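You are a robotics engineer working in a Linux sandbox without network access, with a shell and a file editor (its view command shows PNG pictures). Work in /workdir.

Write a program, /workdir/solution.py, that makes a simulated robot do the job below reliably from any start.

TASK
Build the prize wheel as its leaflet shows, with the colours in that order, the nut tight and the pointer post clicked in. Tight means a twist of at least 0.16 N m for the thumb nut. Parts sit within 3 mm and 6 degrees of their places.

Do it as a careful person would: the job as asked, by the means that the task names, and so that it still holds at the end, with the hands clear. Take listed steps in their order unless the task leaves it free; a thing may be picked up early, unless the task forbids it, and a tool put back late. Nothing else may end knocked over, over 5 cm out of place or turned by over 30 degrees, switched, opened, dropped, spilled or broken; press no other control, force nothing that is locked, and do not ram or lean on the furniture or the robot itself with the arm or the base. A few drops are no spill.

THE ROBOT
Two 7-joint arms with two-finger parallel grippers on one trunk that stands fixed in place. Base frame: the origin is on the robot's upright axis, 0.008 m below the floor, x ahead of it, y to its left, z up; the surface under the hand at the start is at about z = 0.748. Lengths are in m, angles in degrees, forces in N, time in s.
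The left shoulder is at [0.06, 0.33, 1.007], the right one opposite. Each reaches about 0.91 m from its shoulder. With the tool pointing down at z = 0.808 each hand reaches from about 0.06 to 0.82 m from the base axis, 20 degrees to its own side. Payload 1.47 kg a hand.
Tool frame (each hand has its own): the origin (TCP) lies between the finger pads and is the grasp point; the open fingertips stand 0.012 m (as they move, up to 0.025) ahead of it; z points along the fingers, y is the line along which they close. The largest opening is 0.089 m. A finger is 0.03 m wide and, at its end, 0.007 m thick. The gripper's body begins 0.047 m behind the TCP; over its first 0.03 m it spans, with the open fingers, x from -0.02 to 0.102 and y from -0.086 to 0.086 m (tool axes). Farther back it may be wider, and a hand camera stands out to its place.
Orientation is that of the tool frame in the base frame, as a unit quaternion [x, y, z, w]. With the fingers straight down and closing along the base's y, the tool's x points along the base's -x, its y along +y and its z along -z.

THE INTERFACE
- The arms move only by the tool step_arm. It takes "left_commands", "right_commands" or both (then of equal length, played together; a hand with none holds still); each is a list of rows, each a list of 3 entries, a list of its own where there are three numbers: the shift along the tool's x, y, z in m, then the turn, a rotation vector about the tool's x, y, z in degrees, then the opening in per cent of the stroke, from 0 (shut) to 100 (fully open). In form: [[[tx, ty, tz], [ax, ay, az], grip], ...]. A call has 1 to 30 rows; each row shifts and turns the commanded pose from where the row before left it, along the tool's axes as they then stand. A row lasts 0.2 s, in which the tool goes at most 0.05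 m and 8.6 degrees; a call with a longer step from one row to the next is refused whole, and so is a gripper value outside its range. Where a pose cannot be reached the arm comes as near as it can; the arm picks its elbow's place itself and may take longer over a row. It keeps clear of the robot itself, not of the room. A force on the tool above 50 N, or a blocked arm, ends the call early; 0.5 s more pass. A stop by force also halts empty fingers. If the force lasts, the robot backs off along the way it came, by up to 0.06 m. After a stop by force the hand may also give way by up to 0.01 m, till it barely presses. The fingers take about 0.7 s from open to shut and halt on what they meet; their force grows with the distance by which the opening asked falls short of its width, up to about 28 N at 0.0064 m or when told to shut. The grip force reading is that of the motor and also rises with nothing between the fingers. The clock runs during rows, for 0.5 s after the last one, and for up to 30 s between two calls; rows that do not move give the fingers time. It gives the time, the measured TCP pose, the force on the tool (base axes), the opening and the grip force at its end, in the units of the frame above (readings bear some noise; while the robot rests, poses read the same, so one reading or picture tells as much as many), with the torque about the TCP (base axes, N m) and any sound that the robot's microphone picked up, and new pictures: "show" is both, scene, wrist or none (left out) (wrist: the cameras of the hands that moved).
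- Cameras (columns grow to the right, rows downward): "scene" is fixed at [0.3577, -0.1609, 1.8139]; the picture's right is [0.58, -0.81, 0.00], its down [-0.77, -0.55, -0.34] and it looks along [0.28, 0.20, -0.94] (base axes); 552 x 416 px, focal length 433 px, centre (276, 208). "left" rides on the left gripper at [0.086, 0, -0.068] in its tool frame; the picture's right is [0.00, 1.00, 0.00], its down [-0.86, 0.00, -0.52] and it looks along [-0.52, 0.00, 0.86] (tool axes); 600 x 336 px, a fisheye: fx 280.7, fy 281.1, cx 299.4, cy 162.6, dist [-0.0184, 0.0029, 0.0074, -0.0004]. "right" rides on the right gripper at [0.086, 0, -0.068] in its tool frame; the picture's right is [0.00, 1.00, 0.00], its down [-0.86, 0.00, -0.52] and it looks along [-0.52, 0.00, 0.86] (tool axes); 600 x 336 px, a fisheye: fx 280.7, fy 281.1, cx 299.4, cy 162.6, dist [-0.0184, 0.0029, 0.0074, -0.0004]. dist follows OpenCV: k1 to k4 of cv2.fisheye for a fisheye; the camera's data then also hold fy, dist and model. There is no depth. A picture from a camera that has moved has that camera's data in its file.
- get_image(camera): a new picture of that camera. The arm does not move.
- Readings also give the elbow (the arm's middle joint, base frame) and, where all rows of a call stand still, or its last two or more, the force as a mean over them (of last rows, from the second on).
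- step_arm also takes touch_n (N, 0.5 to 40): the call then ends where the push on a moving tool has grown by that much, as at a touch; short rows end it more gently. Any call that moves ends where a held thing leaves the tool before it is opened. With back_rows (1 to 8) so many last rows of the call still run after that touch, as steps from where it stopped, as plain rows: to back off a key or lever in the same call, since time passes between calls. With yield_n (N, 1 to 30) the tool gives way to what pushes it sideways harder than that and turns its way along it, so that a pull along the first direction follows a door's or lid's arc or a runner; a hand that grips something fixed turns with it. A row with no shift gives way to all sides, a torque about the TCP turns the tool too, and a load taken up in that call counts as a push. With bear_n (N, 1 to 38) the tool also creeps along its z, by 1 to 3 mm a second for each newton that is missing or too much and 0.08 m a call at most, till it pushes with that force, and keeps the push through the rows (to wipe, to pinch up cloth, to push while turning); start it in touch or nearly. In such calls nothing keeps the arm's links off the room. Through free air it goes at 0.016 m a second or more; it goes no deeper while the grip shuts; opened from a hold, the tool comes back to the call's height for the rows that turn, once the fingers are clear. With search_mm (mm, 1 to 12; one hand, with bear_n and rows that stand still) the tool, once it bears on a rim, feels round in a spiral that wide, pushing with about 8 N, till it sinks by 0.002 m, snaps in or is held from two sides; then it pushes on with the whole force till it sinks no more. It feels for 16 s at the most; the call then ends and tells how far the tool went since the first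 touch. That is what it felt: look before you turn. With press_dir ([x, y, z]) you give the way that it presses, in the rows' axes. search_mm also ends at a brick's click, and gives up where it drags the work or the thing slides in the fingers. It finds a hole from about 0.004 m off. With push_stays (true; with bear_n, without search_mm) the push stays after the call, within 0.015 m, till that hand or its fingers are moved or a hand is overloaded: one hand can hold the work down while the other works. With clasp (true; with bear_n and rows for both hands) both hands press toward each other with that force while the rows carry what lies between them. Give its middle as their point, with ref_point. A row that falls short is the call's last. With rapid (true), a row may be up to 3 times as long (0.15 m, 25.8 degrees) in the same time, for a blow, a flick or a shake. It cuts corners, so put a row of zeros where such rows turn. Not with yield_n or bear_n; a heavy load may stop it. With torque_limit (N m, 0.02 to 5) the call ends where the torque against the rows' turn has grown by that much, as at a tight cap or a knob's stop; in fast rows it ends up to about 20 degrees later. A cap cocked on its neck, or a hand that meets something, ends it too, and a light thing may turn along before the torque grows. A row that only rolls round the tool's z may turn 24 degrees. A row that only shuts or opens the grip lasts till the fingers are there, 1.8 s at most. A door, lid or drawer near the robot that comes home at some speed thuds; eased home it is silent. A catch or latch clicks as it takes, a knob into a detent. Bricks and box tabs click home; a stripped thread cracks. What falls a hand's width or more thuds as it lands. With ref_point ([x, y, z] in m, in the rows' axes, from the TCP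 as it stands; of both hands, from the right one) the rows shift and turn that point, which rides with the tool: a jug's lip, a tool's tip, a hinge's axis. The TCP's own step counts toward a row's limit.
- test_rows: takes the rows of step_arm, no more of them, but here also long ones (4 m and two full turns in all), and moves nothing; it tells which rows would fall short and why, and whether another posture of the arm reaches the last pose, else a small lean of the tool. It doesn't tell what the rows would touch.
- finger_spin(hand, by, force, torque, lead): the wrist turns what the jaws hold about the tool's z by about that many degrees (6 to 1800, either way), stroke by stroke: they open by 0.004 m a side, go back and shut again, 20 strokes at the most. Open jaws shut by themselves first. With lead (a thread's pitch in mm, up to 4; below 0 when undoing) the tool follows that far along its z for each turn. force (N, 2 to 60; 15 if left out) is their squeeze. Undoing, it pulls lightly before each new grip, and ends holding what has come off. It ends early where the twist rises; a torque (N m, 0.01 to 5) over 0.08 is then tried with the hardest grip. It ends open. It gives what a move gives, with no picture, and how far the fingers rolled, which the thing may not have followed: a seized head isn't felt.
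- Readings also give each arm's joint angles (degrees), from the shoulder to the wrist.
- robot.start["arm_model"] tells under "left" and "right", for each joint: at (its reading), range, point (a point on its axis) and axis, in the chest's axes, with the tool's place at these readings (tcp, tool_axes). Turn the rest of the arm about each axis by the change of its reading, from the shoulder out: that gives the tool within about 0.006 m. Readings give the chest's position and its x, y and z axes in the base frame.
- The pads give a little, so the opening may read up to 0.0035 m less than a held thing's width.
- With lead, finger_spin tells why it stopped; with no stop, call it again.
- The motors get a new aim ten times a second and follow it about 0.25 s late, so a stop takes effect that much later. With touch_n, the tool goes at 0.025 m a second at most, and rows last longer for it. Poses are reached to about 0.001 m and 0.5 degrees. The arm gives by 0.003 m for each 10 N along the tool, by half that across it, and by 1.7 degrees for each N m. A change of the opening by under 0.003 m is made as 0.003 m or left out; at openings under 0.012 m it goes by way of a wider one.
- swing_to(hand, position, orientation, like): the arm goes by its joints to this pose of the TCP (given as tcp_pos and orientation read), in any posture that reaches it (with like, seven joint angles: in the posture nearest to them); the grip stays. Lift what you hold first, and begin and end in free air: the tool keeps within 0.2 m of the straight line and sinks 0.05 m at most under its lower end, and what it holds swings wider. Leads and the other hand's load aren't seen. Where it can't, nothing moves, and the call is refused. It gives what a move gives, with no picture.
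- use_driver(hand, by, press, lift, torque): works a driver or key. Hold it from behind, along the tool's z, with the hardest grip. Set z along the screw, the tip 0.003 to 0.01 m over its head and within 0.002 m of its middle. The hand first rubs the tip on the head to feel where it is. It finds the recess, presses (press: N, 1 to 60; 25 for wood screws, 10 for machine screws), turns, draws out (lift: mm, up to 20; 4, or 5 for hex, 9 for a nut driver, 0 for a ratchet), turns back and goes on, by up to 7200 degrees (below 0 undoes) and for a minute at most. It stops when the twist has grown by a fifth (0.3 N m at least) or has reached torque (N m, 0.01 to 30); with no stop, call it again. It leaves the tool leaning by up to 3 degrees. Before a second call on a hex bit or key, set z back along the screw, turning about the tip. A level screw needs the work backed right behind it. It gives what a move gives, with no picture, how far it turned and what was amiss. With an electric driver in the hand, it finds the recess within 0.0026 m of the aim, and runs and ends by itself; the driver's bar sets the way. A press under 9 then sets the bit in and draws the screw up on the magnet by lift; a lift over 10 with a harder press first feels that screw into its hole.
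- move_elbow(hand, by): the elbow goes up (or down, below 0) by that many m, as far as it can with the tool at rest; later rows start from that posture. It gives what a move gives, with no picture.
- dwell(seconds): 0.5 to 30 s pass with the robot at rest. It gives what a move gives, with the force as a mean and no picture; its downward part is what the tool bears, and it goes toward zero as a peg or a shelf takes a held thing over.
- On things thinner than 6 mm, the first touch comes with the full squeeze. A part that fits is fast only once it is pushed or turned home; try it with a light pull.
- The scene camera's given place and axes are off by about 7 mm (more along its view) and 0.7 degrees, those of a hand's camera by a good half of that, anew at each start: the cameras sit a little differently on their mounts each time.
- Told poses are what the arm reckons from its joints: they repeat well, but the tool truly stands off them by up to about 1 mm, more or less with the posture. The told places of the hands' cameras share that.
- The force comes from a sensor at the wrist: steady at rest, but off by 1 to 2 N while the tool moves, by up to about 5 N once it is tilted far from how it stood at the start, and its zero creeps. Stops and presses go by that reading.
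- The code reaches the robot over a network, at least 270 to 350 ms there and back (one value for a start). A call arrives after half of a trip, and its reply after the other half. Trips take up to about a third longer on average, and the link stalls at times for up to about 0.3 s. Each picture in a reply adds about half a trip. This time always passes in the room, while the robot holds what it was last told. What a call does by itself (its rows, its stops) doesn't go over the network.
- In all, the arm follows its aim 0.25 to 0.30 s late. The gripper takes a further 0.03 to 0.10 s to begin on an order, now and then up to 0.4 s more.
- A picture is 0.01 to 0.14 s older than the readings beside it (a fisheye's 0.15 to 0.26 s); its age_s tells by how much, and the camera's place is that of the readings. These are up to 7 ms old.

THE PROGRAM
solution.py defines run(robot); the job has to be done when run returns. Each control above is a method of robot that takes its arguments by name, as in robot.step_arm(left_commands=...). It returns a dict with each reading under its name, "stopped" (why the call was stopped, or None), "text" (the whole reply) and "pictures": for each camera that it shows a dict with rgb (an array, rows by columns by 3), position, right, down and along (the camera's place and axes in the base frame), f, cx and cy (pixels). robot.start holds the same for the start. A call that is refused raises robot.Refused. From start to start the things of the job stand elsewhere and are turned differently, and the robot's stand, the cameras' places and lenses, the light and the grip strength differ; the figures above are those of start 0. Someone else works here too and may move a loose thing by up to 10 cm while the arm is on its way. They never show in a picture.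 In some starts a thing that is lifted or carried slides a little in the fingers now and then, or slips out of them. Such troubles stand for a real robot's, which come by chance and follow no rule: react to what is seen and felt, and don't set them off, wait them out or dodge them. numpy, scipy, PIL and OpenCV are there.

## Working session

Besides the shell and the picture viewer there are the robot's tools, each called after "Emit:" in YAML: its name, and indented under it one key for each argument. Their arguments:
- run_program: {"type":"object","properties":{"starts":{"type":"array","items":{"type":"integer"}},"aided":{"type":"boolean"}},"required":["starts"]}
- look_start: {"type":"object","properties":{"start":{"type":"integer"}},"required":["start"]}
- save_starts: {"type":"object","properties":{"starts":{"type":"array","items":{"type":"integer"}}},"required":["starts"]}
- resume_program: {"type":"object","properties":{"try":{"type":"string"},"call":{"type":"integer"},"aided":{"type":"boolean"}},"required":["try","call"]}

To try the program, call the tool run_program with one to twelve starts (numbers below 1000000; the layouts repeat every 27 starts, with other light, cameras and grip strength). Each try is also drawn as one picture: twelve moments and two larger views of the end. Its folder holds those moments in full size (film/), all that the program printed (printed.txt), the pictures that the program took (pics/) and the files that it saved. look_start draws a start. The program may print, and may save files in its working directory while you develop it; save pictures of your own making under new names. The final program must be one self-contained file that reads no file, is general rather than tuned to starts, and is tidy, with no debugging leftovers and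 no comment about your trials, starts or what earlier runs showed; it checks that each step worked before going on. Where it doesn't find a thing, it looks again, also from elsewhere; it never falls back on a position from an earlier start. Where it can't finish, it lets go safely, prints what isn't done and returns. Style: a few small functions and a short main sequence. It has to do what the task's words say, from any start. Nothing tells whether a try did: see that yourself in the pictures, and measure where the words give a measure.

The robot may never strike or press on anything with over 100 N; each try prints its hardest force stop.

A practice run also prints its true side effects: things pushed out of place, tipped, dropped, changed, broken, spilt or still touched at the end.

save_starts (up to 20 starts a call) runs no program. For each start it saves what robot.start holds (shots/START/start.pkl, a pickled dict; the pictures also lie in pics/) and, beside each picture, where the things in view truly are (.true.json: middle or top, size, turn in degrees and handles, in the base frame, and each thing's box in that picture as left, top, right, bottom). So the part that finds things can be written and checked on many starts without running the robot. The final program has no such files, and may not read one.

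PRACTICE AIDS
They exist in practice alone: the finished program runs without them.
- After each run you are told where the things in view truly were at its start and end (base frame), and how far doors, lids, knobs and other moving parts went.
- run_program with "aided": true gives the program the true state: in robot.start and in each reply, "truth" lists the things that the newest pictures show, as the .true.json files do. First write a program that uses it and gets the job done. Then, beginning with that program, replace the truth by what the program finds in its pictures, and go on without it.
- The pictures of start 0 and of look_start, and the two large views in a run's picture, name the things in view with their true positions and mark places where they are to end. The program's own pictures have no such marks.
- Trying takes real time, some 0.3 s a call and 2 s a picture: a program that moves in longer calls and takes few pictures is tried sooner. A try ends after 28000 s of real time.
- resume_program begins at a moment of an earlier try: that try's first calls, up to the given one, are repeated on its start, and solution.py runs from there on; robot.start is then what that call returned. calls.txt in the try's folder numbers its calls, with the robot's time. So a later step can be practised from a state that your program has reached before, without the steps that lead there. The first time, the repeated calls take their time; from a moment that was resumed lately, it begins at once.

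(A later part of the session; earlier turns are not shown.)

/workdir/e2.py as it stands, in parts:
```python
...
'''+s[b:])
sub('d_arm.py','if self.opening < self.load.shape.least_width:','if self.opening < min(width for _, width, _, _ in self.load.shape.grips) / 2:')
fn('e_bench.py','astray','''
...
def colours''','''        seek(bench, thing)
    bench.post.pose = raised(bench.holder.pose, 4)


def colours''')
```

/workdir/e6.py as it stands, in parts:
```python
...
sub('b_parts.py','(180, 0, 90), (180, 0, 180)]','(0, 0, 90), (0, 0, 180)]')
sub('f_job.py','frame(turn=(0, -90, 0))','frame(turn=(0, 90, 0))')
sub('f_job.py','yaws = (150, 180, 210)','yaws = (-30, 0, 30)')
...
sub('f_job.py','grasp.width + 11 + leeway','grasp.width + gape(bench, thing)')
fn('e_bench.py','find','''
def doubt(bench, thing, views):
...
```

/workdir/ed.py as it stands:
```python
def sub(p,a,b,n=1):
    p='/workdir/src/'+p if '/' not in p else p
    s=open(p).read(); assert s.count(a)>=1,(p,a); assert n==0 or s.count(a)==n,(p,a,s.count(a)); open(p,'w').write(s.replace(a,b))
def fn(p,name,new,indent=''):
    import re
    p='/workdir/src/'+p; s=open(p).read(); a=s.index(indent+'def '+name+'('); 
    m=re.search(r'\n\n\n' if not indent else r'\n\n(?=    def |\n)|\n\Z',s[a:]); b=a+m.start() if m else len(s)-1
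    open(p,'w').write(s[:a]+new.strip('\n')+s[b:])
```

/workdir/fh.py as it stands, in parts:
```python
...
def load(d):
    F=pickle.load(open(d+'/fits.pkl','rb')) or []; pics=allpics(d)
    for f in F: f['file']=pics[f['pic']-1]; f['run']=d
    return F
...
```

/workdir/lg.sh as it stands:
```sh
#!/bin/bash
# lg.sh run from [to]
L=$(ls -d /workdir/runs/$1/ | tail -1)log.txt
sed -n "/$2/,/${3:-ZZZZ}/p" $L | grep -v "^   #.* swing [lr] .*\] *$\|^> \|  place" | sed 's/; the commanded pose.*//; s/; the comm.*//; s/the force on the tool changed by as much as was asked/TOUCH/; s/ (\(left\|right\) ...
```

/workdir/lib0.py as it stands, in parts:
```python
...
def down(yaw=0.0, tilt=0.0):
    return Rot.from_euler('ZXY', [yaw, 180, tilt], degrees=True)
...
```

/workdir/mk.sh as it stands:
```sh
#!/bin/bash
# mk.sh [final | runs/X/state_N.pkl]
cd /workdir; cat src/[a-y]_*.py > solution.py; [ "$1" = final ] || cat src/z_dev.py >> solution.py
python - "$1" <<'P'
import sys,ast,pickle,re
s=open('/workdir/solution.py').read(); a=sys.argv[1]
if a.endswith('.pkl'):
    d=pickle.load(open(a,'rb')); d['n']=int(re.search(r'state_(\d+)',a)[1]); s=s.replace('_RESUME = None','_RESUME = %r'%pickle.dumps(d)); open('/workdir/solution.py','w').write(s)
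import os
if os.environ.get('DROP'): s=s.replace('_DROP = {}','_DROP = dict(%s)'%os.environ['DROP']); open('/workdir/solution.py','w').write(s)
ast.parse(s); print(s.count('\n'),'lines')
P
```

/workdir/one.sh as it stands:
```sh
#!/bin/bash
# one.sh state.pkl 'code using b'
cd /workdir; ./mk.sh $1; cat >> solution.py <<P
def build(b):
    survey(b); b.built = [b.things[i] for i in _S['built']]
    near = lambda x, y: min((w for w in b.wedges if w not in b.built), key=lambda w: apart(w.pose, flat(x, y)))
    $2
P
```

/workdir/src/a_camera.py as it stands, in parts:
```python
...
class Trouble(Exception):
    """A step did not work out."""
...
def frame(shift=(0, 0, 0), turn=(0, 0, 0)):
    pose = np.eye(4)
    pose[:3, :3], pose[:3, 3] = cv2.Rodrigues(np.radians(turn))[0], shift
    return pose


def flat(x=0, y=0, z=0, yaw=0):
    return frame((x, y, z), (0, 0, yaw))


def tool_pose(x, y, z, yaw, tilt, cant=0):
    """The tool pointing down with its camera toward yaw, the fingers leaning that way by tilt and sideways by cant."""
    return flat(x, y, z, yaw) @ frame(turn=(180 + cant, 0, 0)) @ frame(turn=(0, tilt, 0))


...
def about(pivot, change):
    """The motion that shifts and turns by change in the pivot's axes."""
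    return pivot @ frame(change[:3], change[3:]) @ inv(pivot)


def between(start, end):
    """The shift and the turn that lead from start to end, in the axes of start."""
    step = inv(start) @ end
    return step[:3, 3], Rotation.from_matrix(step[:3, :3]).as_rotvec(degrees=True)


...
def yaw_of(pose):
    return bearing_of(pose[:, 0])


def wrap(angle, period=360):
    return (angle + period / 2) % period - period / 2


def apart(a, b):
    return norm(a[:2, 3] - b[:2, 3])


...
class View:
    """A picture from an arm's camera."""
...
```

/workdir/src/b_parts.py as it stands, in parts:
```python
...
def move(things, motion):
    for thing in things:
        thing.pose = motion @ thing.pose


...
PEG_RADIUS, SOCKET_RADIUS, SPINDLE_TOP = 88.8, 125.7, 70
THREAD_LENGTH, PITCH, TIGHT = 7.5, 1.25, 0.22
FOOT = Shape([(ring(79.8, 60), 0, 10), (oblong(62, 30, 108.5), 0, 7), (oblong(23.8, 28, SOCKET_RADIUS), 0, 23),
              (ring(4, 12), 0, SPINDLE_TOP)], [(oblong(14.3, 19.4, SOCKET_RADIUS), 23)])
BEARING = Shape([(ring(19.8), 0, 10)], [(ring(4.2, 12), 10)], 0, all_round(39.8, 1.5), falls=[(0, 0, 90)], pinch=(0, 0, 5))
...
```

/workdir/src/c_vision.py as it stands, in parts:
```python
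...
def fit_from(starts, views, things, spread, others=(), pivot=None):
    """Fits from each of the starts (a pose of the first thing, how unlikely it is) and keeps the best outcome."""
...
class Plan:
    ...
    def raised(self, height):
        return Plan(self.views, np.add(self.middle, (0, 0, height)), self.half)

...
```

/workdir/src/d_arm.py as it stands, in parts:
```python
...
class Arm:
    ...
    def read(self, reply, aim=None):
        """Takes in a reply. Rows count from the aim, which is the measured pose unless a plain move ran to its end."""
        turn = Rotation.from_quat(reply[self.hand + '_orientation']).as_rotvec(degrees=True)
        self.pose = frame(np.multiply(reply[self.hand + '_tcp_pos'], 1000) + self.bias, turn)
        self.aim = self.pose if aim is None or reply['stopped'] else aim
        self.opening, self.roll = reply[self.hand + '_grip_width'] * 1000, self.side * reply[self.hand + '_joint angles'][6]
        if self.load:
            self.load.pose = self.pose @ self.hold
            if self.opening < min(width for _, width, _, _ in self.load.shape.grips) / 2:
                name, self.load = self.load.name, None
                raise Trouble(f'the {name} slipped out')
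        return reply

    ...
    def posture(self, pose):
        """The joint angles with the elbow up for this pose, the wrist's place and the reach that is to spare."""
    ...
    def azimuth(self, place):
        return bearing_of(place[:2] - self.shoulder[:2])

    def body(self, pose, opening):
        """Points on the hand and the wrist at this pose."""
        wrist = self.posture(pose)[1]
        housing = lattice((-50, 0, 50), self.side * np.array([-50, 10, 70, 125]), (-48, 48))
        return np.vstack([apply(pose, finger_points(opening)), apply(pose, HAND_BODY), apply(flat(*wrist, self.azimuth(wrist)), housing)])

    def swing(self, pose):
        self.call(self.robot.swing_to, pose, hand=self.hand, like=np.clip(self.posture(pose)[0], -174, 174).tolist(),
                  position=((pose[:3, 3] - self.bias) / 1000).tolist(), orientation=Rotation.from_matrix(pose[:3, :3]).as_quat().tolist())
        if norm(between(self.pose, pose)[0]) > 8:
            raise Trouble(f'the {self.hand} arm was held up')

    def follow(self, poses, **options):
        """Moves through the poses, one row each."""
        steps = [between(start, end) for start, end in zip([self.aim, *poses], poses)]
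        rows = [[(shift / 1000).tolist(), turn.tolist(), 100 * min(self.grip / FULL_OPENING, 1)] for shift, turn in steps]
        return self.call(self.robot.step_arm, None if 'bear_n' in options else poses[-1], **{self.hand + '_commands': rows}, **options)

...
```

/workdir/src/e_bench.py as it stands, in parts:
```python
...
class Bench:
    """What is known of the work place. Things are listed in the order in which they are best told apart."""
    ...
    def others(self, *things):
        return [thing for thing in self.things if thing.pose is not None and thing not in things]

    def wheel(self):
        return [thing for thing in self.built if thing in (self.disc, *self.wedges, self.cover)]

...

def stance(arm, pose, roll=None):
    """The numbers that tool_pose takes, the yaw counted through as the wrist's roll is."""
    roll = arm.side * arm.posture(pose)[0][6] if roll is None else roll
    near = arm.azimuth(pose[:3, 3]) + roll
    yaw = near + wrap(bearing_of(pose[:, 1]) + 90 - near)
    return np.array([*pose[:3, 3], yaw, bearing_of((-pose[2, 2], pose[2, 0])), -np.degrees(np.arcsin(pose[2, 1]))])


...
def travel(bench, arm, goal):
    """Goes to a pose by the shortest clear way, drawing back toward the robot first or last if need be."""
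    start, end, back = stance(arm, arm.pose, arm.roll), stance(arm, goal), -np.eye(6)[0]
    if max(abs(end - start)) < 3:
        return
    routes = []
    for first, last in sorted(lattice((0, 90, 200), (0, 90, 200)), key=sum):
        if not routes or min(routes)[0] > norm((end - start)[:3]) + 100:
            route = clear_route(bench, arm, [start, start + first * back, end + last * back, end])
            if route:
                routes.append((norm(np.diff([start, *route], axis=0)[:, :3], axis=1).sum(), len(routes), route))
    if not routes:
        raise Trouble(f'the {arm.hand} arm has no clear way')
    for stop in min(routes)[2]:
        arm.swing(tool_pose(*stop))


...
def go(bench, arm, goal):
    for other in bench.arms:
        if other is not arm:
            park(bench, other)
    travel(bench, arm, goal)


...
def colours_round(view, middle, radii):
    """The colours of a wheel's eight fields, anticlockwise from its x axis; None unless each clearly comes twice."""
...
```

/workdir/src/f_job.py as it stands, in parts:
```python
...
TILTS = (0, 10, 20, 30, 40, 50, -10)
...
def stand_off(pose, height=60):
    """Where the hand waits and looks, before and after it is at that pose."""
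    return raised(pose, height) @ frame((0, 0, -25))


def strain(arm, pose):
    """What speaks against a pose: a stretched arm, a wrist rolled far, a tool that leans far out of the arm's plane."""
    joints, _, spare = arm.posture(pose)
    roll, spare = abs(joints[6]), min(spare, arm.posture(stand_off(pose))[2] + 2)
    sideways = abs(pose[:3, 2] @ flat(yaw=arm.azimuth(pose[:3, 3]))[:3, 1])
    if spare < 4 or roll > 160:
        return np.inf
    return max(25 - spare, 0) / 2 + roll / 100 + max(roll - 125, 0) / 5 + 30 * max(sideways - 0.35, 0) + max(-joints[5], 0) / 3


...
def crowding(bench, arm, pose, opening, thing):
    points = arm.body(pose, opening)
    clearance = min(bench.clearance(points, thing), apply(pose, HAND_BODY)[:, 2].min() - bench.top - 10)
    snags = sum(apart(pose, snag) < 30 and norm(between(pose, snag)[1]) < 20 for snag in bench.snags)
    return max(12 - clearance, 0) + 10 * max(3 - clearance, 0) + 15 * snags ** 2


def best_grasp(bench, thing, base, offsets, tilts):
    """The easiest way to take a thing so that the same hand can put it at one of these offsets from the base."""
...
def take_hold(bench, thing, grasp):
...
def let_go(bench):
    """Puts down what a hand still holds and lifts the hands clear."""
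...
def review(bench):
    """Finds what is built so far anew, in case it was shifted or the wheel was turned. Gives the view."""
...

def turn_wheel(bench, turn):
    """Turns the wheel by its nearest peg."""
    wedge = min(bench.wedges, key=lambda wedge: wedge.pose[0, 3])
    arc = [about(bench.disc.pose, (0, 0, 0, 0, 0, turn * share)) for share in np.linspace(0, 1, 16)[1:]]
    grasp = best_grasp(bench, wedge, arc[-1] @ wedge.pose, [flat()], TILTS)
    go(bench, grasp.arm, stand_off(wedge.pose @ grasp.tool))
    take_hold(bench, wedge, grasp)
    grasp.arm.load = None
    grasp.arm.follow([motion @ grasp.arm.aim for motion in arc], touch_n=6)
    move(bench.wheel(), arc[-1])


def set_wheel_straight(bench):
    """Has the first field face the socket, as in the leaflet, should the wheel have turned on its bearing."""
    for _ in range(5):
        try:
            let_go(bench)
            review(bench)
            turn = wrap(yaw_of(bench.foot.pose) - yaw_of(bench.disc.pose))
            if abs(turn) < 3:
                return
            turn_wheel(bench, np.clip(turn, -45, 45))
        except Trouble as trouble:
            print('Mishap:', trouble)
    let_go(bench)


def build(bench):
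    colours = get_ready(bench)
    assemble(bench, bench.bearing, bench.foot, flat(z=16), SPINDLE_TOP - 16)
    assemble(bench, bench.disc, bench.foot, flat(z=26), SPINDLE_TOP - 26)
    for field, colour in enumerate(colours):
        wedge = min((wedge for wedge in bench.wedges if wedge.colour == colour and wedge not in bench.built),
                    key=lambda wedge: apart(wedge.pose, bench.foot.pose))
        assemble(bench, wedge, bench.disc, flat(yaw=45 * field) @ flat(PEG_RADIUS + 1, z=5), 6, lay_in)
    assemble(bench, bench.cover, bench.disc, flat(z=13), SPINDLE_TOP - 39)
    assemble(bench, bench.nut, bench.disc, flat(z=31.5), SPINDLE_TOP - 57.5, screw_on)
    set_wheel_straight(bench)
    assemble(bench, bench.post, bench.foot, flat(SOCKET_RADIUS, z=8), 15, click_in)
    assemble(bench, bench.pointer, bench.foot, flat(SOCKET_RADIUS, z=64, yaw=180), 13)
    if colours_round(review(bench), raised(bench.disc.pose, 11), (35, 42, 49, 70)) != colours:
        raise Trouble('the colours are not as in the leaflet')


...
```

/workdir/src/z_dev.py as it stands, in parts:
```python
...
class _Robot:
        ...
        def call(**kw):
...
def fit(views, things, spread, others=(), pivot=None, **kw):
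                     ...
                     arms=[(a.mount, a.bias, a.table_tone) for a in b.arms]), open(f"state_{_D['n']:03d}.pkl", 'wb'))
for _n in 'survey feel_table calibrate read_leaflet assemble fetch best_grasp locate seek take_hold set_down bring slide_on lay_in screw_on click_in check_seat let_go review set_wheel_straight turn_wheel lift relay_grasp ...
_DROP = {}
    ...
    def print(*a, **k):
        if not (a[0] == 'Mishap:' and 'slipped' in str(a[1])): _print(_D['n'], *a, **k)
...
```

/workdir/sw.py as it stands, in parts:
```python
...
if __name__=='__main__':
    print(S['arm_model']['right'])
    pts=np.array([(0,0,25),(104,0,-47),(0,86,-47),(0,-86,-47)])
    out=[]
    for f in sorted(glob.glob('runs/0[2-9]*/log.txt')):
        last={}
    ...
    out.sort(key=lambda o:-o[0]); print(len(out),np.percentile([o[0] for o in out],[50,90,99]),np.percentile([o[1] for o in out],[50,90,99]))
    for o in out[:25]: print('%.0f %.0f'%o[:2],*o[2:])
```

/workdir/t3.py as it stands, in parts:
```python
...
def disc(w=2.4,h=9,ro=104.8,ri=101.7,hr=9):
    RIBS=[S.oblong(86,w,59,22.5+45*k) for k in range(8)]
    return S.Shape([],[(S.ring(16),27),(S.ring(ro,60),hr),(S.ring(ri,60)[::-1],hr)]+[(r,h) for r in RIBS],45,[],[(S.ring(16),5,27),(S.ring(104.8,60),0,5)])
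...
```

```bash
cd /workdir && cat > wchk.py <<'P'
from sw import *
import types
rows=[]
for d in sorted(glob.glob('runs/03[08]*')+glob.glob('runs/04[01]*')):
    try: F=pickle.load(open(d+'/fits.pkl','rb'))
    except OSError: continue
    pics=[p for p in sorted(glob.glob(d+'/pics/*.png')) if '/000_' not in p]
    for f in F or []:
        if f.get('spread')!=(0,0,0,0,0,10): continue
        b=Bench(types.SimpleNamespace(start=S))
        for t,p in zip(b.things,f['poses']): t.pose=p
        st=f['arm']; v=View(dict(st['lens'],rgb=cv2.imread(pics[f['pic']-1])[...,::-1]),types.SimpleNamespace(**st))
        r=[]
        for w in b.wedges:
            if abs(apart(w.pose,b.disc.pose)-89.8)>1: continue
            p=w.pose; m=fit([v],[w],(4,4,0,0,0,8),b.others()); s,t=between(p,w.pose); w.pose=p; r.append((m,norm(s),norm(t),*s[:2]))
        if r: r=np.array(r); print(d[5:],f['n'],len(r),'%.2f %.1f %.1f'%(r[:,0].min(),r[:,1].max(),r[:,2].max()),r[r[:,1].argmax(),3:],end=' | ')
    print()
P
python wchk.py
```

```text
030_start27 344 8 0.81 0.7 0.3 [0.6 0.2] | 030_start27 373 8 0.77 0.7 0.5 [0.7 0.3] | 030_start27 415 8 0.78 0.7 0.4 [0.6 0.3] | 
030_start28 146 1 0.93 0.6 0.0 [0.5 0.3] | 030_start28 210 3 0.79 0.6 0.2 [-0.6 -0.3] | 030_start28 408 8 0.74 0.9 0.2 [0.8 0.5] | 030_start28 446 8 0.77 1.0 0.3 [0.9 0.4] | 
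030_start29 396 8 0.78 0.9 0.3 [0.8 0.4] | 030_start29 452 8 0.77 0.8 0.4 [0.8 0.3] | 

030_start31 243 5 0.72 0.6 0.2 [-0.2 -0.6] | 030_start31 390 8 0.70 0.7 0.3 [ 0.6 -0.1] | 030_start31 428 8 0.76 0.6 0.4 [ 0.5 -0.3] | 
030_start32 146 1 0.95 0.2 0.0 [0.2 0.1] | 030_start32 356 8 0.84 0.4 0.2 [0.4 0.1] | 030_start32 393 8 0.85 0.5 0.2 [0.5 0.1] | 
038_start1007 160 2 0.87 0.4 0.4 [ 0.4 -0. ] | 038_start1007 366 8 0.67 0.5 0.5 [ 0.4 -0.3] | 038_start1007 403 8 0.79 0.5 0.2 [ 0.4 -0.2] | 
038_start1008 197 4 0.77 0.6 0.2 [-0.5  0.2] | 038_start1008 373 8 0.73 1.0 0.2 [0.9 0.4] | 038_start1008 440 8 0.77 0.9 0.2 [0.8 0.3] | 
038_start1018 164 2 0.93 0.4 0.1 [0.3 0.3] | 038_start1018 371 8 0.86 0.6 0.2 [0.5 0.3] | 038_start1018 381 8 0.86 0.6 0.2 [0.5 0.3] | 038_start1018 418 8 0.87 0.5 0.2 [0.5 0.2] | 
038_start1028 213 3 0.01 2.4 6.0 [-2.4  0.3] | 038_start1028 436 8 0.01 2.6 4.1 [1.5 2.1] | 038_start1028 479 8 0.82 1.3 0.4 [ 1.2 -0.5] | 038_start1028 558 8 0.00 3.4 3.4 [2.  2.8] | 038_start1028 637 8 0.00 2.9 3.2 [-0.1 -2.9] | 038_start1028 716 8 0.00 3.5 3.1 [1.7 3. ] | 038_start1028 795 8 0.00 2.5 2.8 [-1.1 -2.2] | 038_start1028 874 8 0.00 3.4 3.2 [1.4 3.1] | 
038_start1036 364 8 0.69 0.7 0.2 [0.6 0.5] | 038_start1036 402 8 0.75 1.0 0.2 [0.8 0.5] | 
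038_start1041 226 5 0.74 0.5 0.3 [ 0.4 -0.2] | 038_start1041 359 8 0.74 0.8 0.5 [0.7 0.5] | 038_start1041 397 8 0.71 0.7 0.6 [0.5 0.4] | 
038_start1042 299 8 0.85 0.3 0.2 [0.2 0.3] | 038_start1042 362 8 0.85 0.3 0.2 [0.3 0. ] | 
038_start30 188 3 0.89 0.4 0.2 [ 0.3 -0.2] | 038_start30 354 8 0.86 0.8 0.3 [0.6 0.5] | 038_start30 404 8 0.83 0.8 0.3 [0.7 0.5] | 
040_start2706 366 8 0.86 0.5 0.4 [0.5 0.2] | 040_start2706 422 8 0.86 0.4 0.3 [0.4 0.1] | 
040_start2707 323 8 0.85 0.8 0.5 [ 0.7 -0.4] | 040_start2707 337 8 0.83 0.8 0.4 [ 0.7 -0.4] | 040_start2707 399 8 0.86 0.8 0.4 [ 0.7 -0.4] | 
040_start2711 331 8 0.86 0.5 0.2 [0.4 0.4] | 040_start2711 369 8 0.84 0.6 0.3 [0.4 0.3] | 
040_start2712 316 8 0.60 0.7 0.4 [ 0.7 -0.3] | 040_start2712 372 8 0.61 0.7 0.5 [ 0.6 -0.3] | 040_start2712 406 8 0.56 0.7 0.4 [ 0.6 -0.4] | 
040_start2713 314 8 0.83 1.0 0.3 [ 1. -0.] | 040_start2713 377 8 0.80 0.9 0.3 [ 0.9 -0. ] | 
040_start2714 340 8 0.69 0.7 0.7 [ 0.1 -0.7] | 040_start2714 376 8 0.72 0.8 1.0 [ 0.1 -0.8] | 

040_start2718 321 8 0.75 0.6 0.3 [0.6 0.1] | 040_start2718 377 8 0.69 0.6 0.3 [0.6 0.1] | 
040_start2720 336 8 0.86 0.7 0.4 [0.7 0.2] | 040_start2720 399 8 0.85 0.8 0.3 [0.8 0.2] | 
040_start2721 333 8 0.71 0.8 0.5 [0.8 0. ] | 040_start2721 343 8 0.73 0.9 0.3 [ 0.9 -0.3] | 040_start2721 381 8 0.74 1.0 0.4 [ 1.  -0.2] | 
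040_start2722 303 8 0.87 0.7 0.4 [0.7 0.1] | 040_start2722 358 8 0.89 0.7 0.5 [0.6 0.1] | 
040_start2723 333 8 0.85 0.5 0.3 [-0.5 -0.1] | 040_start2723 374 8 0.83 0.3 0.2 [0.2 0.1] | 
041_start1028 409 8 0.85 1.1 0.4 [1.1 0.1] | 041_start1028 466 8 0.84 1.0 0.3 [1.  0.1] | 
041_start2717 340 8 0.67 0.5 0.1 [ 0.3 -0.5] | 041_start2717 379 8 0.65 0.5 0.2 [ 0.3 -0.4] | 
041_start2724 330 8 0.85 0.7 0.3 [0.7 0.1] | 041_start2724 370 8 0.48 4.3 0.8 [-3.4 -2.7] | 041_start2724 405 8 0.49 4.3 0.9 [-3.3 -2.7] | 
041_start2725 362 8 0.82 0.8 0.2 [0.7 0.4] | 041_start2725 403 8 0.79 0.9 0.3 [0.8 0.4] | 
041_start2726 379 8 0.85 1.1 0.5 [ 1.1 -0. ] | 041_start2726 422 8 0.86 1.0 0.3 [ 1. -0.] | 
```

```bash
cd /workdir && python - <<'P'
from ed import *
F='f_job.py'
fn(F,'turn_wheel','''def lead_by_peg(bench, wedge, path):
    """Takes a wedge of the wheel by its peg and leads it along a path of offsets from its seat."""
    seat, grasp = wedge.pose, best_grasp(bench, wedge, wedge.pose, path[-1:], TILTS)
    go(bench, grasp.arm, stand_off(seat @ path[0] @ grasp.tool))
    take_hold(bench, wedge, grasp._replace(tool=path[0] @ grasp.tool))
    grasp.arm.load = None
    grasp.arm.follow([seat @ offset @ grasp.tool for offset in path[1:]], touch_n=6)


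def turn_wheel(bench, turn):
    arc = [about(flat(-PEG_RADIUS - 1), (0, 0, 0, 0, 0, angle)) for angle in np.linspace(0, turn, 16)]
    lead_by_peg(bench, min(bench.wedges, key=lambda wedge: wedge.pose[0, 3]), arc)
    move(bench.wheel(), about(bench.disc.pose, (0, 0, 0, 0, 0, turn)))


def shift_from_seat(bench, view, wedge):
    seat = wedge.pose
    fit([view], [wedge], (12, 5, 0, 0, 0, 8), bench.others())
    shift, wedge.pose = between(seat, wedge.pose)[0], seat
    return shift
''')
fn(F,'set_wheel_straight','''def true_up(bench):
    """Sees to it that each wedge lies in its field and that the first faces the socket. If so, it gives their colours."""
    for _ in range(6):
        try:
            let_go(bench)
            view = review(bench)
            turn = wrap(yaw_of(bench.foot.pose) - yaw_of(bench.disc.pose))
            wedge, shift = max(((wedge, shift_from_seat(bench, view, wedge)) for wedge in bench.wedges), key=lambda pair: norm(pair[1]))
            if norm(shift) > 2.5:
                lead_by_peg(bench, wedge, [frame(shift * share) for share in np.linspace(1, 0, 9)])
            elif abs(turn) > 3:
                turn_wheel(bench, np.clip(turn, -45, 45))
            else:
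                return colours_round(view, raised(bench.disc.pose, 11), (35, 42, 49, 70))
        except Trouble as trouble:
            print('Mishap:', trouble)
    let_go(bench)
    return None
''')
sub(F,"    set_wheel_straight(bench)\n","    true_up(bench)\n")
sub(F,"""    if colours_round(review(bench), raised(bench.disc.pose, 11), (35, 42, 49, 70)) != colours:
        raise Trouble('the colours are not as in the leaflet')
""","""    if true_up(bench) != colours:
        raise Trouble('the wedges do not lie as in the leaflet')
""")
sub('z_dev.py','set_wheel_straight turn_wheel','true_up lead_by_peg turn_wheel')
sub(F,"""    sideways = abs(pose[:3, 2] @ flat(yaw=arm.azimuth(pose[:3, 3]))[:3, 1])
""","""    sideways = abs(arm.sideways(pose))
""")
sub(F,"30 * max(sideways","60 * max(sideways")
D='d_arm.py'
sub(D,"""    def body(self, pose, opening):""",'''    def sideways(self, pose):
        """The sine of the tool's lean out of the arm's plane."""
        return pose[:3, 2] @ flat(yaw=self.azimuth(pose[:3, 3]))[:3, 1]

    def body(self, pose, opening):''')
sub(D,"self.opening, self.roll = reply[self.hand + '_grip_width'] * 1000, self.side * reply[self.hand + '_joint angles'][6]",
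      "self.opening, self.joints = reply[self.hand + '_grip_width'] * 1000, np.array(reply[self.hand + '_joint angles'])")
sub(D,"""    def swing(self, pose):
        self.call(self.robot.swing_to, pose, hand=self.hand, like=np.clip(self.posture(pose)[0], -174, 174).tolist(),
""",'''    def swing(self, pose):
        """Goes by the joints. An elbow that has swung out comes back up little by little, or the hand would dip on the way."""
        swung = self.joints - self.posture(self.pose)[0]
        like = self.posture(pose)[0] + wrap(swung) * (1 - 20 / max(*abs(swung[[2, 4]]), 20))
        self.call(self.robot.swing_to, pose, hand=self.hand, like=like.clip(-174, 174).tolist(),
''')
E='e_bench.py'
sub(E,"def stance(arm, pose, roll=None):","def stance(arm, pose, joints=None):")
sub(E,"""    roll = arm.side * arm.posture(pose)[0][6] if roll is None else roll
    near = arm.azimuth(pose[:3, 3]) + roll
""","""    near = arm.azimuth(pose[:3, 3]) + arm.side * (arm.posture(pose)[0] if joints is None else joints)[6]
""")
sub(E,"stance(arm, arm.pose, arm.roll)","stance(arm, arm.pose, arm.joints)")
sub(E,"""    for stop in min(routes)[2]:
        arm.swing(tool_pose(*stop))
""","""    route = min(routes)[2]
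    for start, end in zip([start, *route], route):
        parts = 1 + int(abs(arm.sideways(tool_pose(*end)) - arm.sideways(arm.pose)) / 0.18)
        for stop in np.linspace(start, end, parts + 1)[1:]:
            arm.swing(tool_pose(*stop))
""")
P
grep -n "\.roll" src/*.py; ./mk.sh; python lint.py
sed -i 's/(4,4,0,0,0,8)/(12,5,0,0,0,8)/; s/sorted(glob.glob(d+.\/pics\/\*.png.))/sorted(glob.glob(d+"\/pics\/*.png"),key=lambda p:int(p.split("\/")[-1].split("_")[0]))/' wchk.py; python wchk.py | tr '|' '\n' | awk 'NF>3 && ($5>1.1 || $4<0.6)'
```

```text
src/b_parts.py:31:        sides = [side for loop in loops for side in zip(loop, np.roll(loop, -1, 0))]
1479 lines
unused set()
long []
 038_start1028 436 8 0.83 1.2 0.2 [1.1 0.2] 
 038_start1028 479 8 0.83 1.2 0.2 [1.2 0.2] 
 038_start1028 637 8 0.83 1.2 0.2 [1.1 0.2] 
 038_start1028 716 8 0.82 1.2 0.2 [1.2 0.2] 
 040_start2712 406 8 0.56 0.7 0.4 [ 0.6 -0.4] 
 041_start2724 370 8 0.48 9.7 0.3 [-9.7  0.3] 
 041_start2724 405 8 0.52 10.6 2.6 [10.5  1.6] 
```

```bash
cd /workdir && python - <<'P'
from ed import *
fn('f_job.py','shift_from_seat','''def shift_from_seat(bench, view, wedge):
    """How far a wedge is seen off its seat. One that was pushed outward rides on the disc's rim."""
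    seat = wedge.pose
    fit_from([(seat, 0), (seat @ frame((9, 0, 4.5), (0, -3.7, 0)), 0.05)], [view], [wedge], (6, 4, 0, 0, 0, 6), bench.others())
    shift, wedge.pose = between(seat, wedge.pose)[0], seat
    return shift * (1, 1, 0)
''')
P
sed -i 's/p=w.pose; m=fit.*w.pose=p; r/s=shift_from_seat(b,v,w); m=1; t=0; r/' wchk.py;  python wchk.py | tr '|' '\n' | awk 'NF>3 && ($5>1.1 || $4<0.6)'; ./mk.sh runs/041_start2724/state_346.pkl; python lint.py
```

```text
 038_start1028 436 8 1.00 1.2 0.0 [1.1 0.2] 
 038_start1028 479 8 1.00 1.2 0.0 [1.2 0.2] 
 038_start1028 716 8 1.00 1.2 0.0 [1.2 0.2] 
 040_start2712 406 8 1.00 3.4 0.0 [-2.3 -2.5] 
 041_start2724 370 8 1.00 10.6 0.0 [10.5  1.8] 
 041_start2724 405 8 1.00 10.6 0.0 [10.4  1.8] 
1480 lines
unused set()
long []
```

Emit:
resume_program:
  try: "041_start2724"
  call: 346

```text
start 2724: the program ran to its end; ended at 971 s after 47 calls; force stops 0; side effects: none; picture: runs/043_start2724/film.png
truly, at the start (base frame, m): spindle foot middle [0.644, -0.112, 0.771], turned -93.0 degrees; thrust bearing middle [0.63, 0.02, 0.741], turned 80.0 degrees; ribbed disc middle [0.592, -0.327, 0.749], turned -100.0 degrees; red prize wedge middle [0.667, 0.105, 0.748], turned 78.0 degrees; yellow prize wedge middle [0.825, 0.23, 0.748], turned -166.0 degrees; blue prize wedge middle [0.455, -0.073, 0.748], turned 81.0 degrees; green prize wedge middle [0.639, 0.293, 0.748], turned 102.0 degrees; red prize wedge middle [0.506, 0.037, 0.748], turned -105.0 degrees; yellow prize wedge middle [0.444, 0.204, 0.748], turned -82.0 degrees; blue prize wedge middle [0.675, 0.197, 0.748], turned -93.0 degrees; green prize wedge middle [0.57, 0.155, 0.748], turned -5.0 degrees; hub cover middle [0.738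, 0.01, 0.745], turned 7.0 degrees; red pointer middle [0.895, -0.359, 0.744], turned -5.0 degrees; thumb nut middle [0.413, 0.074, 0.744], turned -29.0 degrees; pointer post middle [0.743, -0.228, 0.774], turned -93.0 degrees
truly, at the end (base frame, m): spindle foot middle [0.644, -0.112, 0.771], turned -93.0 degrees; thrust bearing middle [0.614, -0.111, 0.757], turned 78.0 degrees; ribbed disc middle [0.614, -0.111, 0.775], turned -92.0 degrees; red prize wedge middle [0.553, -0.109, 0.779], turned 88.0 degrees; yellow prize wedge middle [0.57, -0.152, 0.779], turned 133.0 degrees; blue prize wedge middle [0.616, -0.05, 0.779], turned -2.0 degrees; green prize wedge middle [0.655, -0.156, 0.779], turned -137.0 degrees; red prize wedge middle [0.675, -0.113, 0.779], turned -93.0 degrees; yellow prize wedge middle [0.658, -0.069, 0.779], turned -47.0 degrees; blue prize wedge middle [0.612, -0.173, 0.779], turned 178.0 degrees; green prize wedge middle [0.572, -0.066, 0.779], turned 43.0 degrees; hub cover middle [0.613, -0.111, 0.784], turned 5.0 degrees; red pointer middle [0.719, -0.116, 0.808], turned -93.0 degrees; thumb nut middle [0.613, -0.111, 0.802], turned 107.0 degrees; pointer post middle [0.74, -0.117, 0.778], turned -93.0 degrees; blue plug middle [0.393, 0.488, 0.742], turned 177.0 degrees
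calls 393 cpu 6
```

```bash
cd /workdir && grep "swing\|grasp" runs/043_start2724/log.txt | sed 's/F \[.*\] Tz.*w//' | cut -c1-120 | head -32; python - <<'P'
from ed import *
F='f_job.py'
sub(F,"key=lambda pair: norm(pair[1]))","key=lambda pair: pair[1][0])")
sub(F,"if norm(shift) > 2.5:\n                lead","if shift[0] > 2.5:\n                lead")
sub(F,"""    go(bench, grasp.arm, stand_off(seat @ path[0]""","""    if grasp.cost > 100:
        raise Trouble(f'the peg of a {wedge.name} is out of reach')
    go(bench, grasp.arm, stand_off(seat @ path[0]""")
P
sed -i "s/glob.glob('runs\/0\[2-9\]\*\/log.txt')/glob.glob('runs\/'+sys.argv[1]+'*\/log.txt')/; s/    print(S\['arm_model'\]\['right'\])//; s/out\[:25\]/out[:8]/" sw.py; python sw.py 043
./one.sh runs/041_start2724/state_346.pkl 'b.pointer.pose = b.foot.pose @ flat(SOCKET_RADIUS, z=64, yaw=180); b.built.append(b.pointer); print(true_up(b))'
```

```text
   # 347 881.1 swing r   [ 585.1 -122.1  936. ]  88.4 [ 20   6   1 122   0  28   0] 
> best_grasp pointer
< best_grasp pointer 289.0 ('right', 123, 40) cpu 0.1
> relay_grasp pointer
> best_grasp pointer
< best_grasp pointer 128.6 ('right', 108, 50) cpu 0.2
< relay_grasp pointer 128.6 ('right', 108, 50) cpu 0.2
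   # 349 885.8 swing r   [ 728.3 -234.1  916.2]  88.4 [ -2  24  10 108   9  11 -19] 
   # 350 887.5 swing r   [ 870.2 -345.4  870.7]  88.4 [-16  55  22  76  10   3 -34] 
   # 351 888.9 swing r   [ 870.6 -345.2  845.7]  88.4 [-14  57  21  75  20   1 -44] 
   # 357 902.3 swing r   [ 797.3 -341.4  879.1]  22.4 [-27  44  27  99 -24  -6  -3] 
   # 358 903.9 swing r   [ 712.8 -252.   881.5]  22.4 [  1  28   2 122  -8 -20   3] 
   # 359 905.8 swing r   [ 628.4 -161.1  884.9]  22.4 [ 41  20 -17 135  23 -24  -5] 
   # 360 907.5 swing r   [ 586.9 -115.9  885.5]  22.4 [ 70  22 -37 137  35 -22  -2] 
   # 361 909.0 swing r   [544.7 -70.8 888. ]  22.4 [ 95  29 -51 136  56 -17  -8] 
   # 362 910.9 swing r   [460.4  19.7 861.5]  22.4 [126  52 -70 138  35   1  38] 
   # 363 912.3 swing r   [461.3  19.3 800.8]  22.4 [118  55 -59 136  37  -6  41] 
> best_grasp pointer
< best_grasp pointer 8.7 ('right', 180, 10) cpu 0.2
   # 367 920.5 swing r   [462.9  20.1 827.7]  34.0 [ 91  24 -43 142  14 -16  18] 
   # 368 922.8 swing r   [465.2  18.2 835.6]  34.0 [ 43  13   1 137  35  -1 -34] 
   # 369 924.3 swing r   [467.2  17.1 842.1]  34.0 [ 32  13   6 128  21  21 -47] 
   # 370 925.7 swing r   [470.1  16.2 850. ]  34.0 [ 32  17   6 117   9  39 -59] 
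   # 376 938.2 swing r   [474.4  20.7 822.8]  24.0 [ 31  21   7 116   8  36 -60] 
   # 377 939.9 swing r   [563.3 -25.5 849.9]  24.0 [ 26  24   3 107   5  40 -34] 
   # 378 941.7 swing r   [651.8 -71.  877.1]  24.0 [23 31  0 91  1 46 -5] 
   # 379 943.5 swing r   [ 740.6 -117.   889.5]  24.0 [19 47 -2 63 -2 60 22] 
   # 380 944.8 swing r   [ 740.6 -117.   863.9]  24.0 [19 48 -2 65 -2 57 22] 
   # 389 963.2 swing r   [ 585.7 -121.9  936.6]  88.4 [ 20   6   1 122   0  29   0] 
   # 391 967.6 swing r   [ 510.5 -248.3  979.4]  88.4 [ 10 -12   0 133  -2  44   7] 
   # 392 969.3 swing r   [ 435.2 -374.4 1022.7]  88.4 [ -6 -25   0 134   0  63   6] 
   # 393 971.0 swing r   [ 359.5 -500.2 1066.1]  88.4 [-29 -26   0 125   0  80   0] 
18 [ 0.7 14.5 22.1] [ 6.8 22.7 23.9]
23 24 043_start2724 368 [ 91  24 -43 142  14 -16  18] [ 43  13   1 137  35  -1 -34] [476.6   8.8 843. ]
18 20 043_start2724 362 [ 95  29 -51 136  56 -17  -8] [126  52 -70 138  35   1  38] [460.   20.7 855.7]
13 23 043_start2724 358 [-27  44  27  99 -24  -6  -3] [  1  28   2 122  -8 -20   3] [ 716.9 -274.6  882.5]
5 6 043_start2724 361 [ 70  22 -37 137  35 -22  -2] [ 95  29 -51 136  56 -17  -8] [543.8 -62.7 886. ]
5 5 043_start2724 360 [ 41  20 -17 135  23 -24  -5] [ 70  22 -37 137  35 -22  -2] [ 589.8 -107.8  892.3]
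2 13 043_start2724 359 [  1  28   2 122  -8 -20   3] [ 41  20 -17 135  23 -24  -5] [ 628.  -151.8  892. ]
2 7 043_start2724 369 [ 43  13   1 137  35  -1 -34] [ 32  13   6 128  21  21 -47] [482.3  10.6 853.6]
1 10 043_start2724 393 [ -6 -25   0 134   0  63   6] [-29 -26   0 125   0  80   0] [ 365.6 -499.4 1070.9]
1482 lines
```

Emit:
resume_program:
  try: "041_start2724"
  call: 403

```text
start 2724: the program ran to its end; ended at 1144 s after 64 calls; force stops 0; side effects: none; picture: runs/044_start2724/film.png
truly, at the start (base frame, m): spindle foot middle [0.644, -0.112, 0.771], turned -93.0 degrees; thrust bearing middle [0.63, 0.02, 0.741], turned 80.0 degrees; ribbed disc middle [0.592, -0.327, 0.749], turned -100.0 degrees; red prize wedge middle [0.667, 0.105, 0.748], turned 78.0 degrees; yellow prize wedge middle [0.825, 0.23, 0.748], turned -166.0 degrees; blue prize wedge middle [0.455, -0.073, 0.748], turned 81.0 degrees; green prize wedge middle [0.639, 0.293, 0.748], turned 102.0 degrees; red prize wedge middle [0.506, 0.037, 0.748], turned -105.0 degrees; yellow prize wedge middle [0.444, 0.204, 0.748], turned -82.0 degrees; blue prize wedge middle [0.675, 0.197, 0.748], turned -93.0 degrees; green prize wedge middle [0.57, 0.155, 0.748], turned -5.0 degrees; hub cover middle [0.738, 0.01, 0.745], turned 7.0 degrees; red pointer middle [0.895, -0.359, 0.744], turned -5.0 degrees; thumb nut middle [0.413, 0.074, 0.744], turned -29.0 degrees; pointer post middle [0.743, -0.228, 0.774], turned -93.0 degrees
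truly, at the end (base frame, m): spindle foot middle [0.644, -0.112, 0.771], turned -93.0 degrees; ribbed disc middle [0.613, -0.11, 0.775], turned -98.0 degrees; red prize wedge middle [0.553, -0.102, 0.779], turned 82.0 degrees; yellow prize wedge middle [0.565, -0.147, 0.779], turned 127.0 degrees; blue prize wedge middle [0.621, -0.05, 0.779], turned -8.0 degrees; green prize wedge middle [0.651, -0.159, 0.779], turned -143.0 degrees; red prize wedge middle [0.674, -0.118, 0.779], turned -98.0 degrees; yellow prize wedge middle [0.662, -0.073, 0.779], turned -53.0 degrees; blue prize wedge middle [0.605, -0.177, 0.782], turned 176.0 degrees; green prize wedge middle [0.576, -0.062, 0.779], turned 37.0 degrees; hub cover middle [0.613, -0.11, 0.784], turned 9.0 degrees; red pointer middle [0.72, -0.116, 0.808], turned -93.0 degrees; thumb nut middle [0.613, -0.111, 0.802], turned 107.0 degrees; pointer post middle [0.74, -0.117, 0.778], turned -93.0 degrees; blue plug middle [0.393, 0.488, 0.742], turned 177.0 degrees; yellow plug middle [0.441, 0.554, 0.743], turned 177.0 degrees
None
calls 410 cpu 10
```

```bash
cd /workdir && W=150 ./lg.sh 044_start2724 "> true_up" | grep -v "fit disc 10 0.[56]\|fit \(red\|yellow\|green\)\|fit blue wedge 1 0.[0-389]" | head -42; cat > t_rel.py <<'P'
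from sw import *
import types
def load(p):
    s=pickle.load(open(p,'rb')); b=Bench(types.SimpleNamespace(start=S))
    b.top,b.axes,b.half_width=s['top'],s['axes'],s['hw']; b.clutter=KDTree(s['clutter'])
    for t,q in zip(b.things,s['poses']): t.pose=q
    b.built=[b.things[i] for i in s['built']]; return b
if __name__=='__main__':
    b=load('runs/041_start2724/state_346.pkl'); arm=b.arms[0]
    for yaw in range(-30,100,15):
        p=tool_pose(460,20,771,yaw,50); j,w,sp=arm.posture(p)
        print(yaw,np.array(j),w,round(sp),'side %.2f strain %.1f crowd %.1f'%(arm.sideways(p),strain(arm,p),crowding(b,arm,p,36,b.pointer)))
P
python t_rel.py
```

```text
# 348 1011.8 r 2 show: wrist [ 586.1 -121.7 935.3] F [-0.7, -1.4, 1.4] Tz 0.05 w 88.4 
 fit disc 10 0.77 [-0. 0.6 0. ] [ 0. 0. -2.9] at [ 613.8 -110.4 761.8] -5.1 
 fit disc 10 0.77 [ 0. -0.6 0. ] [ 0. 0. -2.9] at [ 613.8 -110.4 761.8] 174.9 
 fit disc 10 0.77 [ 0. -0. 0.] [ 0. 0. -0.] at [ 613.8 -110.4 761.8] -5.1 
 fit foot 5 0.61 [0. 0. 0.] [ 0. 0. -0.2] at [ 613.8 -110.4 735.8] -3.1 
 fit blue wedge 1 0.64 [-10. 0.4 0. ] [-0. 0. 0.5] at [621.3 -21.9 770.7] 85.5 
 fit blue wedge 1 0.48 [-3.3 -2.7 0. ] [ 0. 0. -0.9] at [ 603.5 -196.3 766.8] -96.0 
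 fit blue wedge 1 0.76 [ 1.4 1.7 -0. ] [ 0. 0. -2.6] at [ 606.6 -210.4 771.4] -97.7 
< best_grasp blue wedge 12.5 (right, 105, 0) cpu 0.1
# 350 1017.9 r 10 touch_n: 6 [ 607.2 -209.9 839.6] F [-0.6, -1.1, 1.1] Tz 0.01 w 33.6 
# 351 1021.0 r 11 touch_n: 5 [ 606.9 -210.3 801.1] F [-0.9, -1.3, 2.2] Tz 0.01 w 33.6 
# 352 1022.3 r 1 [ 607.3 -210.1 800.9] F [-0.3, -0.8, 3.6] Tz 0.01 w 12.0 
# 353 1025.1 r 8 touch_n: 6 [ 606.6 -204. 801.2] F [0.0, -1.6, 2.1] Tz -0.05 w 12.0 [row 8: TOUCH
# 354 1026.4 r 1 [ 606.7 -203.8 800.8] F [-0.5, -0.7, 2.6] Tz 0.0 w 23.6 
# 355 1028.3 r 5 [ 606.2 -204.4 860. ] F [-0.3, -1.1, 1.0] Tz -0.01 w 23.6 
# 356 1030.0 r 1 [ 606.3 -204.3 860. ] F [-0.4, -1.0, 0.9] Tz 0.0 w 88.4 
# 358 1032.8 r 2 show: wrist [ 586.3 -121.4 934.9] F [-0.7, -1.4, 1.3] Tz 0.05 w 88.4 
 fit disc 10 0.75 [-0.4 0.1 0. ] [0. 0. 0.1] at [ 613.5 -110.3 761.8] -5.0 
 fit disc 10 0.75 [ 0.4 -0.1 0. ] [0. 0. 0.1] at [ 613.5 -110.3 761.8] 175.0 
 fit disc 10 0.75 [0. 0. 0.] [ 0. 0. -0.] at [ 613.5 -110.3 761.8] -5.0 
 fit foot 5 0.56 [-0. -0. 0.] [ 0. 0. -0.1] at [ 613.5 -110.3 735.8] -3.1 
 fit blue wedge 1 0.65 [-9.9 0.2 0. ] [-0. 0. 0.3] at [621.1 -21.7 770.7] 85.3 
 fit blue wedge 1 0.49 [-0.1 -3.5 0. ] [0. 0. 0.6] at [ 602.2 -199.4 766.8] -94.4 
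 fit blue wedge 1 0.74 [ 0.8 1.3 -0. ] [0. 0. 1.9] at [ 606.2 -209.6 771.4] -93.0 
< best_grasp blue wedge 12.5 (right, 105, 0) cpu 0.1
# 360 1039.1 r 10 touch_n: 6 [ 606. -209.9 839.2] F [-0.5, -1.0, 1.0] Tz -0.01 w 33.6 
# 361 1042.1 r 11 touch_n: 5 [ 606.7 -209.3 800.9] F [-0.2, -1.0, 2.5] Tz -0.01 w 33.6 
# 362 1043.6 r 1 [ 606.7 -209.2 800.7] F [-0.1, -0.8, 3.6] Tz -0.02 w 12.0 
# 363 1046.4 r 8 touch_n: 6 [ 607.1 -204.3 801. ] F [0.5, -2.0, 1.8] Tz -0.11 w 12.0 [row 8: TOUCH
# 364 1047.7 r 1 [ 605.9 -204.2 800.5] F [-0.6, -0.4, 2.9] Tz -0.01 w 23.6 
# 365 1049.6 r 5 [ 605.8 -204.1 860. ] F [-0.6, -0.9, 1.0] Tz -0.01 w 23.6 
# 366 1051.1 r 1 [ 605.9 -204.1 860.1] F [-0.7, -1.0, 0.9] Tz -0.01 w 88.4 
# 368 1054.1 r 2 show: wrist [ 585.8 -121.3 935.5] F [-0.9, -1.6, 1.3] Tz 0.05 w 88.4 
 fit disc 10 0.76 [0.1 0. 0. ] [ 0. 0. -0.3] at [ 613.6 -110.3 761.8] -5.3 
 fit disc 10 0.76 [-0.1 -0. 0. ] [ 0. 0. -0.3] at [ 613.6 -110.3 761.8] 174.7 
 fit disc 10 0.77 [-0. -0. 0.] [0. 0. 0.] at [ 613.6 -110.3 761.8] -5.3 
 fit foot 5 0.59 [-0. 0. 0.] [0. 0. 0.] at [ 613.6 -110.3 735.8] -3.1 
 fit blue wedge 1 0.62 [-10.2 0.5 -0. ] [0. 0. 0.6] at [621.3 -21.9 770.7] 85.4 
 fit blue wedge 1 0.49 [-1.7 -3. 0. ] [0. 0. 0.5] at [ 602.6 -197.7 766.8] -94.8 
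 fit blue wedge 1 0.75 [0.6 2.3 0. ] [-0. 0. 1.9] at [ 606.8 -209.5 771.3] -93.4 
< best_grasp blue wedge 12.5 (right, 105, 0) cpu 0.1
# 370 1060.5 r 10 touch_n: 6 [ 607. -209.6 839.6] F [-0.7, -1.1, 1.3] Tz 0.01 w 33.6 
-30 [ 62.   36.4   0.  119.3   0.   26.7  91.3] [259.1  48.3 931.1] 215 side -0.73 strain 23.4 crowd 0.0
-15 [ 61.4  32.9   0.  129.7   0.    1.8  81.2] [250.6  -1.6 920.8] 214 side -0.64 strain 18.0 crowd 0.0
0 [ 58.9  31.3   0.  137.5   0.  -20.4  68.8] [253.2 -50.9 908.8] 178 side -0.50 strain 16.8 crowd 0.0
15 [ 54.2  32.2   0.  142.2   0.  -37.1  51.7] [263.5 -94.4 893.7] 156 side -0.34 strain 12.9 crowd 0.0
30 [ 47.2  34.8   0.  143.7   0.  -47.2  25.8] [ 274.6 -125.2  877.3] 149 side -0.15 strain 16.0 crowd 0.0
45 [ 39.1  35.7   0.  143.8   0.  -49.4  -9.2] [ 283.5 -139.3  872.3] 148 side 0.05 strain 16.5 crowd 0.0
60 [ 31.4  33.4   0.  143.3   0.  -43.  -40.3] [ 304.2 -151.5  885.4] 151 side 0.25 strain 14.7 crowd 0.0
75 [ 25.5  31.5   0.  140.2   0.  -29.4 -61.3] [ 340.6 -168.2  901.8] 166 side 0.43 strain 15.0 crowd 0.0
90 [ 21.9  31.8   0.  133.9   0.   -9.7 -75.5] [ 386.4 -181.4  915.2] 195 side 0.58 strain 17.6 crowd 0.0
```

```bash
cd /workdir && python - <<'P'
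from ed import *
F='f_job.py'
sub(F,"max(-joints[5], 0) / 3","max(-joints[5], 0) / 6")
sub(F,"seat @ frame((9, 0, 4.5), (0, -3.7, 0))","seat @ flat(9) @ ON_THE_RIM")
sub(F,"[frame(shift * share) for share in np.linspace(1, 0, 9)]","[frame(shift * share) @ ON_THE_RIM for share in np.linspace(1, -0.1, 9)]")
sub(F,'''"""How far a wedge is seen off its seat. One that was pushed outward rides on the disc's rim."""''','''"""How far a wedge is seen off its seat. One that was pushed outward rides on the disc's rim, tip down."""''')
sub('b_parts.py',"THREAD_LENGTH, PITCH, TIGHT = 7.5, 1.25, 0.22\n","THREAD_LENGTH, PITCH, TIGHT = 7.5, 1.25, 0.22\nON_THE_RIM = frame((0, 0, 4.5), (0, -5, 0))\n")
P
./one.sh runs/041_start2724/state_346.pkl 'b.pointer.pose = b.foot.pose @ flat(SOCKET_RADIUS, z=64, yaw=180); b.built.append(b.pointer); print(true_up(b))'
```

```text
1483 lines
```

Emit:
resume_program:
  try: "041_start2724"
  call: 403

```text
start 2724: the program ran to its end; ended at 1039 s after 15 calls; force stops 0; side effects: none; picture: runs/045_start2724/film.png
truly, at the start (base frame, m): spindle foot middle [0.644, -0.112, 0.771], turned -93.0 degrees; thrust bearing middle [0.63, 0.02, 0.741], turned 80.0 degrees; ribbed disc middle [0.592, -0.327, 0.749], turned -100.0 degrees; red prize wedge middle [0.667, 0.105, 0.748], turned 78.0 degrees; yellow prize wedge middle [0.825, 0.23, 0.748], turned -166.0 degrees; blue prize wedge middle [0.455, -0.073, 0.748], turned 81.0 degrees; green prize wedge middle [0.639, 0.293, 0.748], turned 102.0 degrees; red prize wedge middle [0.506, 0.037, 0.748], turned -105.0 degrees; yellow prize wedge middle [0.444, 0.204, 0.748], turned -82.0 degrees; blue prize wedge middle [0.675, 0.197, 0.748], turned -93.0 degrees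; green prize wedge middle [0.57, 0.155, 0.748], turned -5.0 degrees; hub cover middle [0.738, 0.01, 0.745], turned 7.0 degrees; red pointer middle [0.895, -0.359, 0.744], turned -5.0 degrees; thumb nut middle [0.413, 0.074, 0.744], turned -29.0 degrees; pointer post middle [0.743, -0.228, 0.774], turned -93.0 degrees
truly, at the end (base frame, m): spindle foot middle [0.644, -0.112, 0.771], turned -93.0 degrees; ribbed disc middle [0.614, -0.11, 0.775], turned -95.0 degrees; red prize wedge middle [0.553, -0.105, 0.779], turned 85.0 degrees; yellow prize wedge middle [0.568, -0.149, 0.779], turned 130.0 degrees; blue prize wedge middle [0.619, -0.049, 0.779], turned -5.0 degrees; green prize wedge middle [0.654, -0.157, 0.779], turned -139.0 degrees; red prize wedge middle [0.675, -0.115, 0.779], turned -95.0 degrees; yellow prize wedge middle [0.66, -0.071, 0.779], turned -50.0 degrees; blue prize wedge middle [0.609, -0.17, 0.779], turned 175.0 degrees; green prize wedge middle [0.574, -0.064, 0.779], turned 40.0 degrees; hub cover middle [0.614, -0.11, 0.784], turned 5.0 degrees; red pointer middle [0.72, -0.116, 0.808], turned -93.0 degrees; thumb nut middle [0.613, -0.111, 0.802], turned 107.0 degrees; pointer post middle [0.74, -0.117, 0.778], turned -93.0 degrees; blue plug middle [0.393, 0.488, 0.742], turned 177.0 degrees; yellow plug middle [0.441, 0.554, 0.743], turned 177.0 degrees
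['red', 'yellow', 'blue', 'green', 'red', 'yellow', 'blue', 'green']
calls 361 cpu 4
```

```bash
cd /workdir && python - <<'P'
from ed import *
sub('d_arm.py',"""        swung = self.joints - self.posture(self.pose)[0]
        like = self.posture(pose)[0] + wrap(swung) * (1 - 20 / max(*abs(swung[[2, 4]]), 20))
""","""        swung = wrap(self.joints - self.posture(self.pose)[0])
        amount = max(abs(swung[2]), abs(swung[4]), 20)
        like = self.posture(pose)[0] + swung * min(amount - 20, 45) / amount
""")
P
grep -A1 "^> assemble" runs/041_start2725/log.txt | grep -c assemble; ls runs/041_start2725/*.pkl | tail -5; DROP='nut=1,post=1,pointer=1,flip=1' ./mk.sh $(ls runs/041_start2725/state*.pkl | tail -3 | head -1); python lint.py
```

```text
14
runs/041_start2725/state_250.pkl
runs/041_start2725/state_290.pkl
runs/041_start2725/state_312.pkl
runs/041_start2725/state_362.pkl
runs/041_start2725/state_381.pkl
1484 lines
unused set()
long []
```

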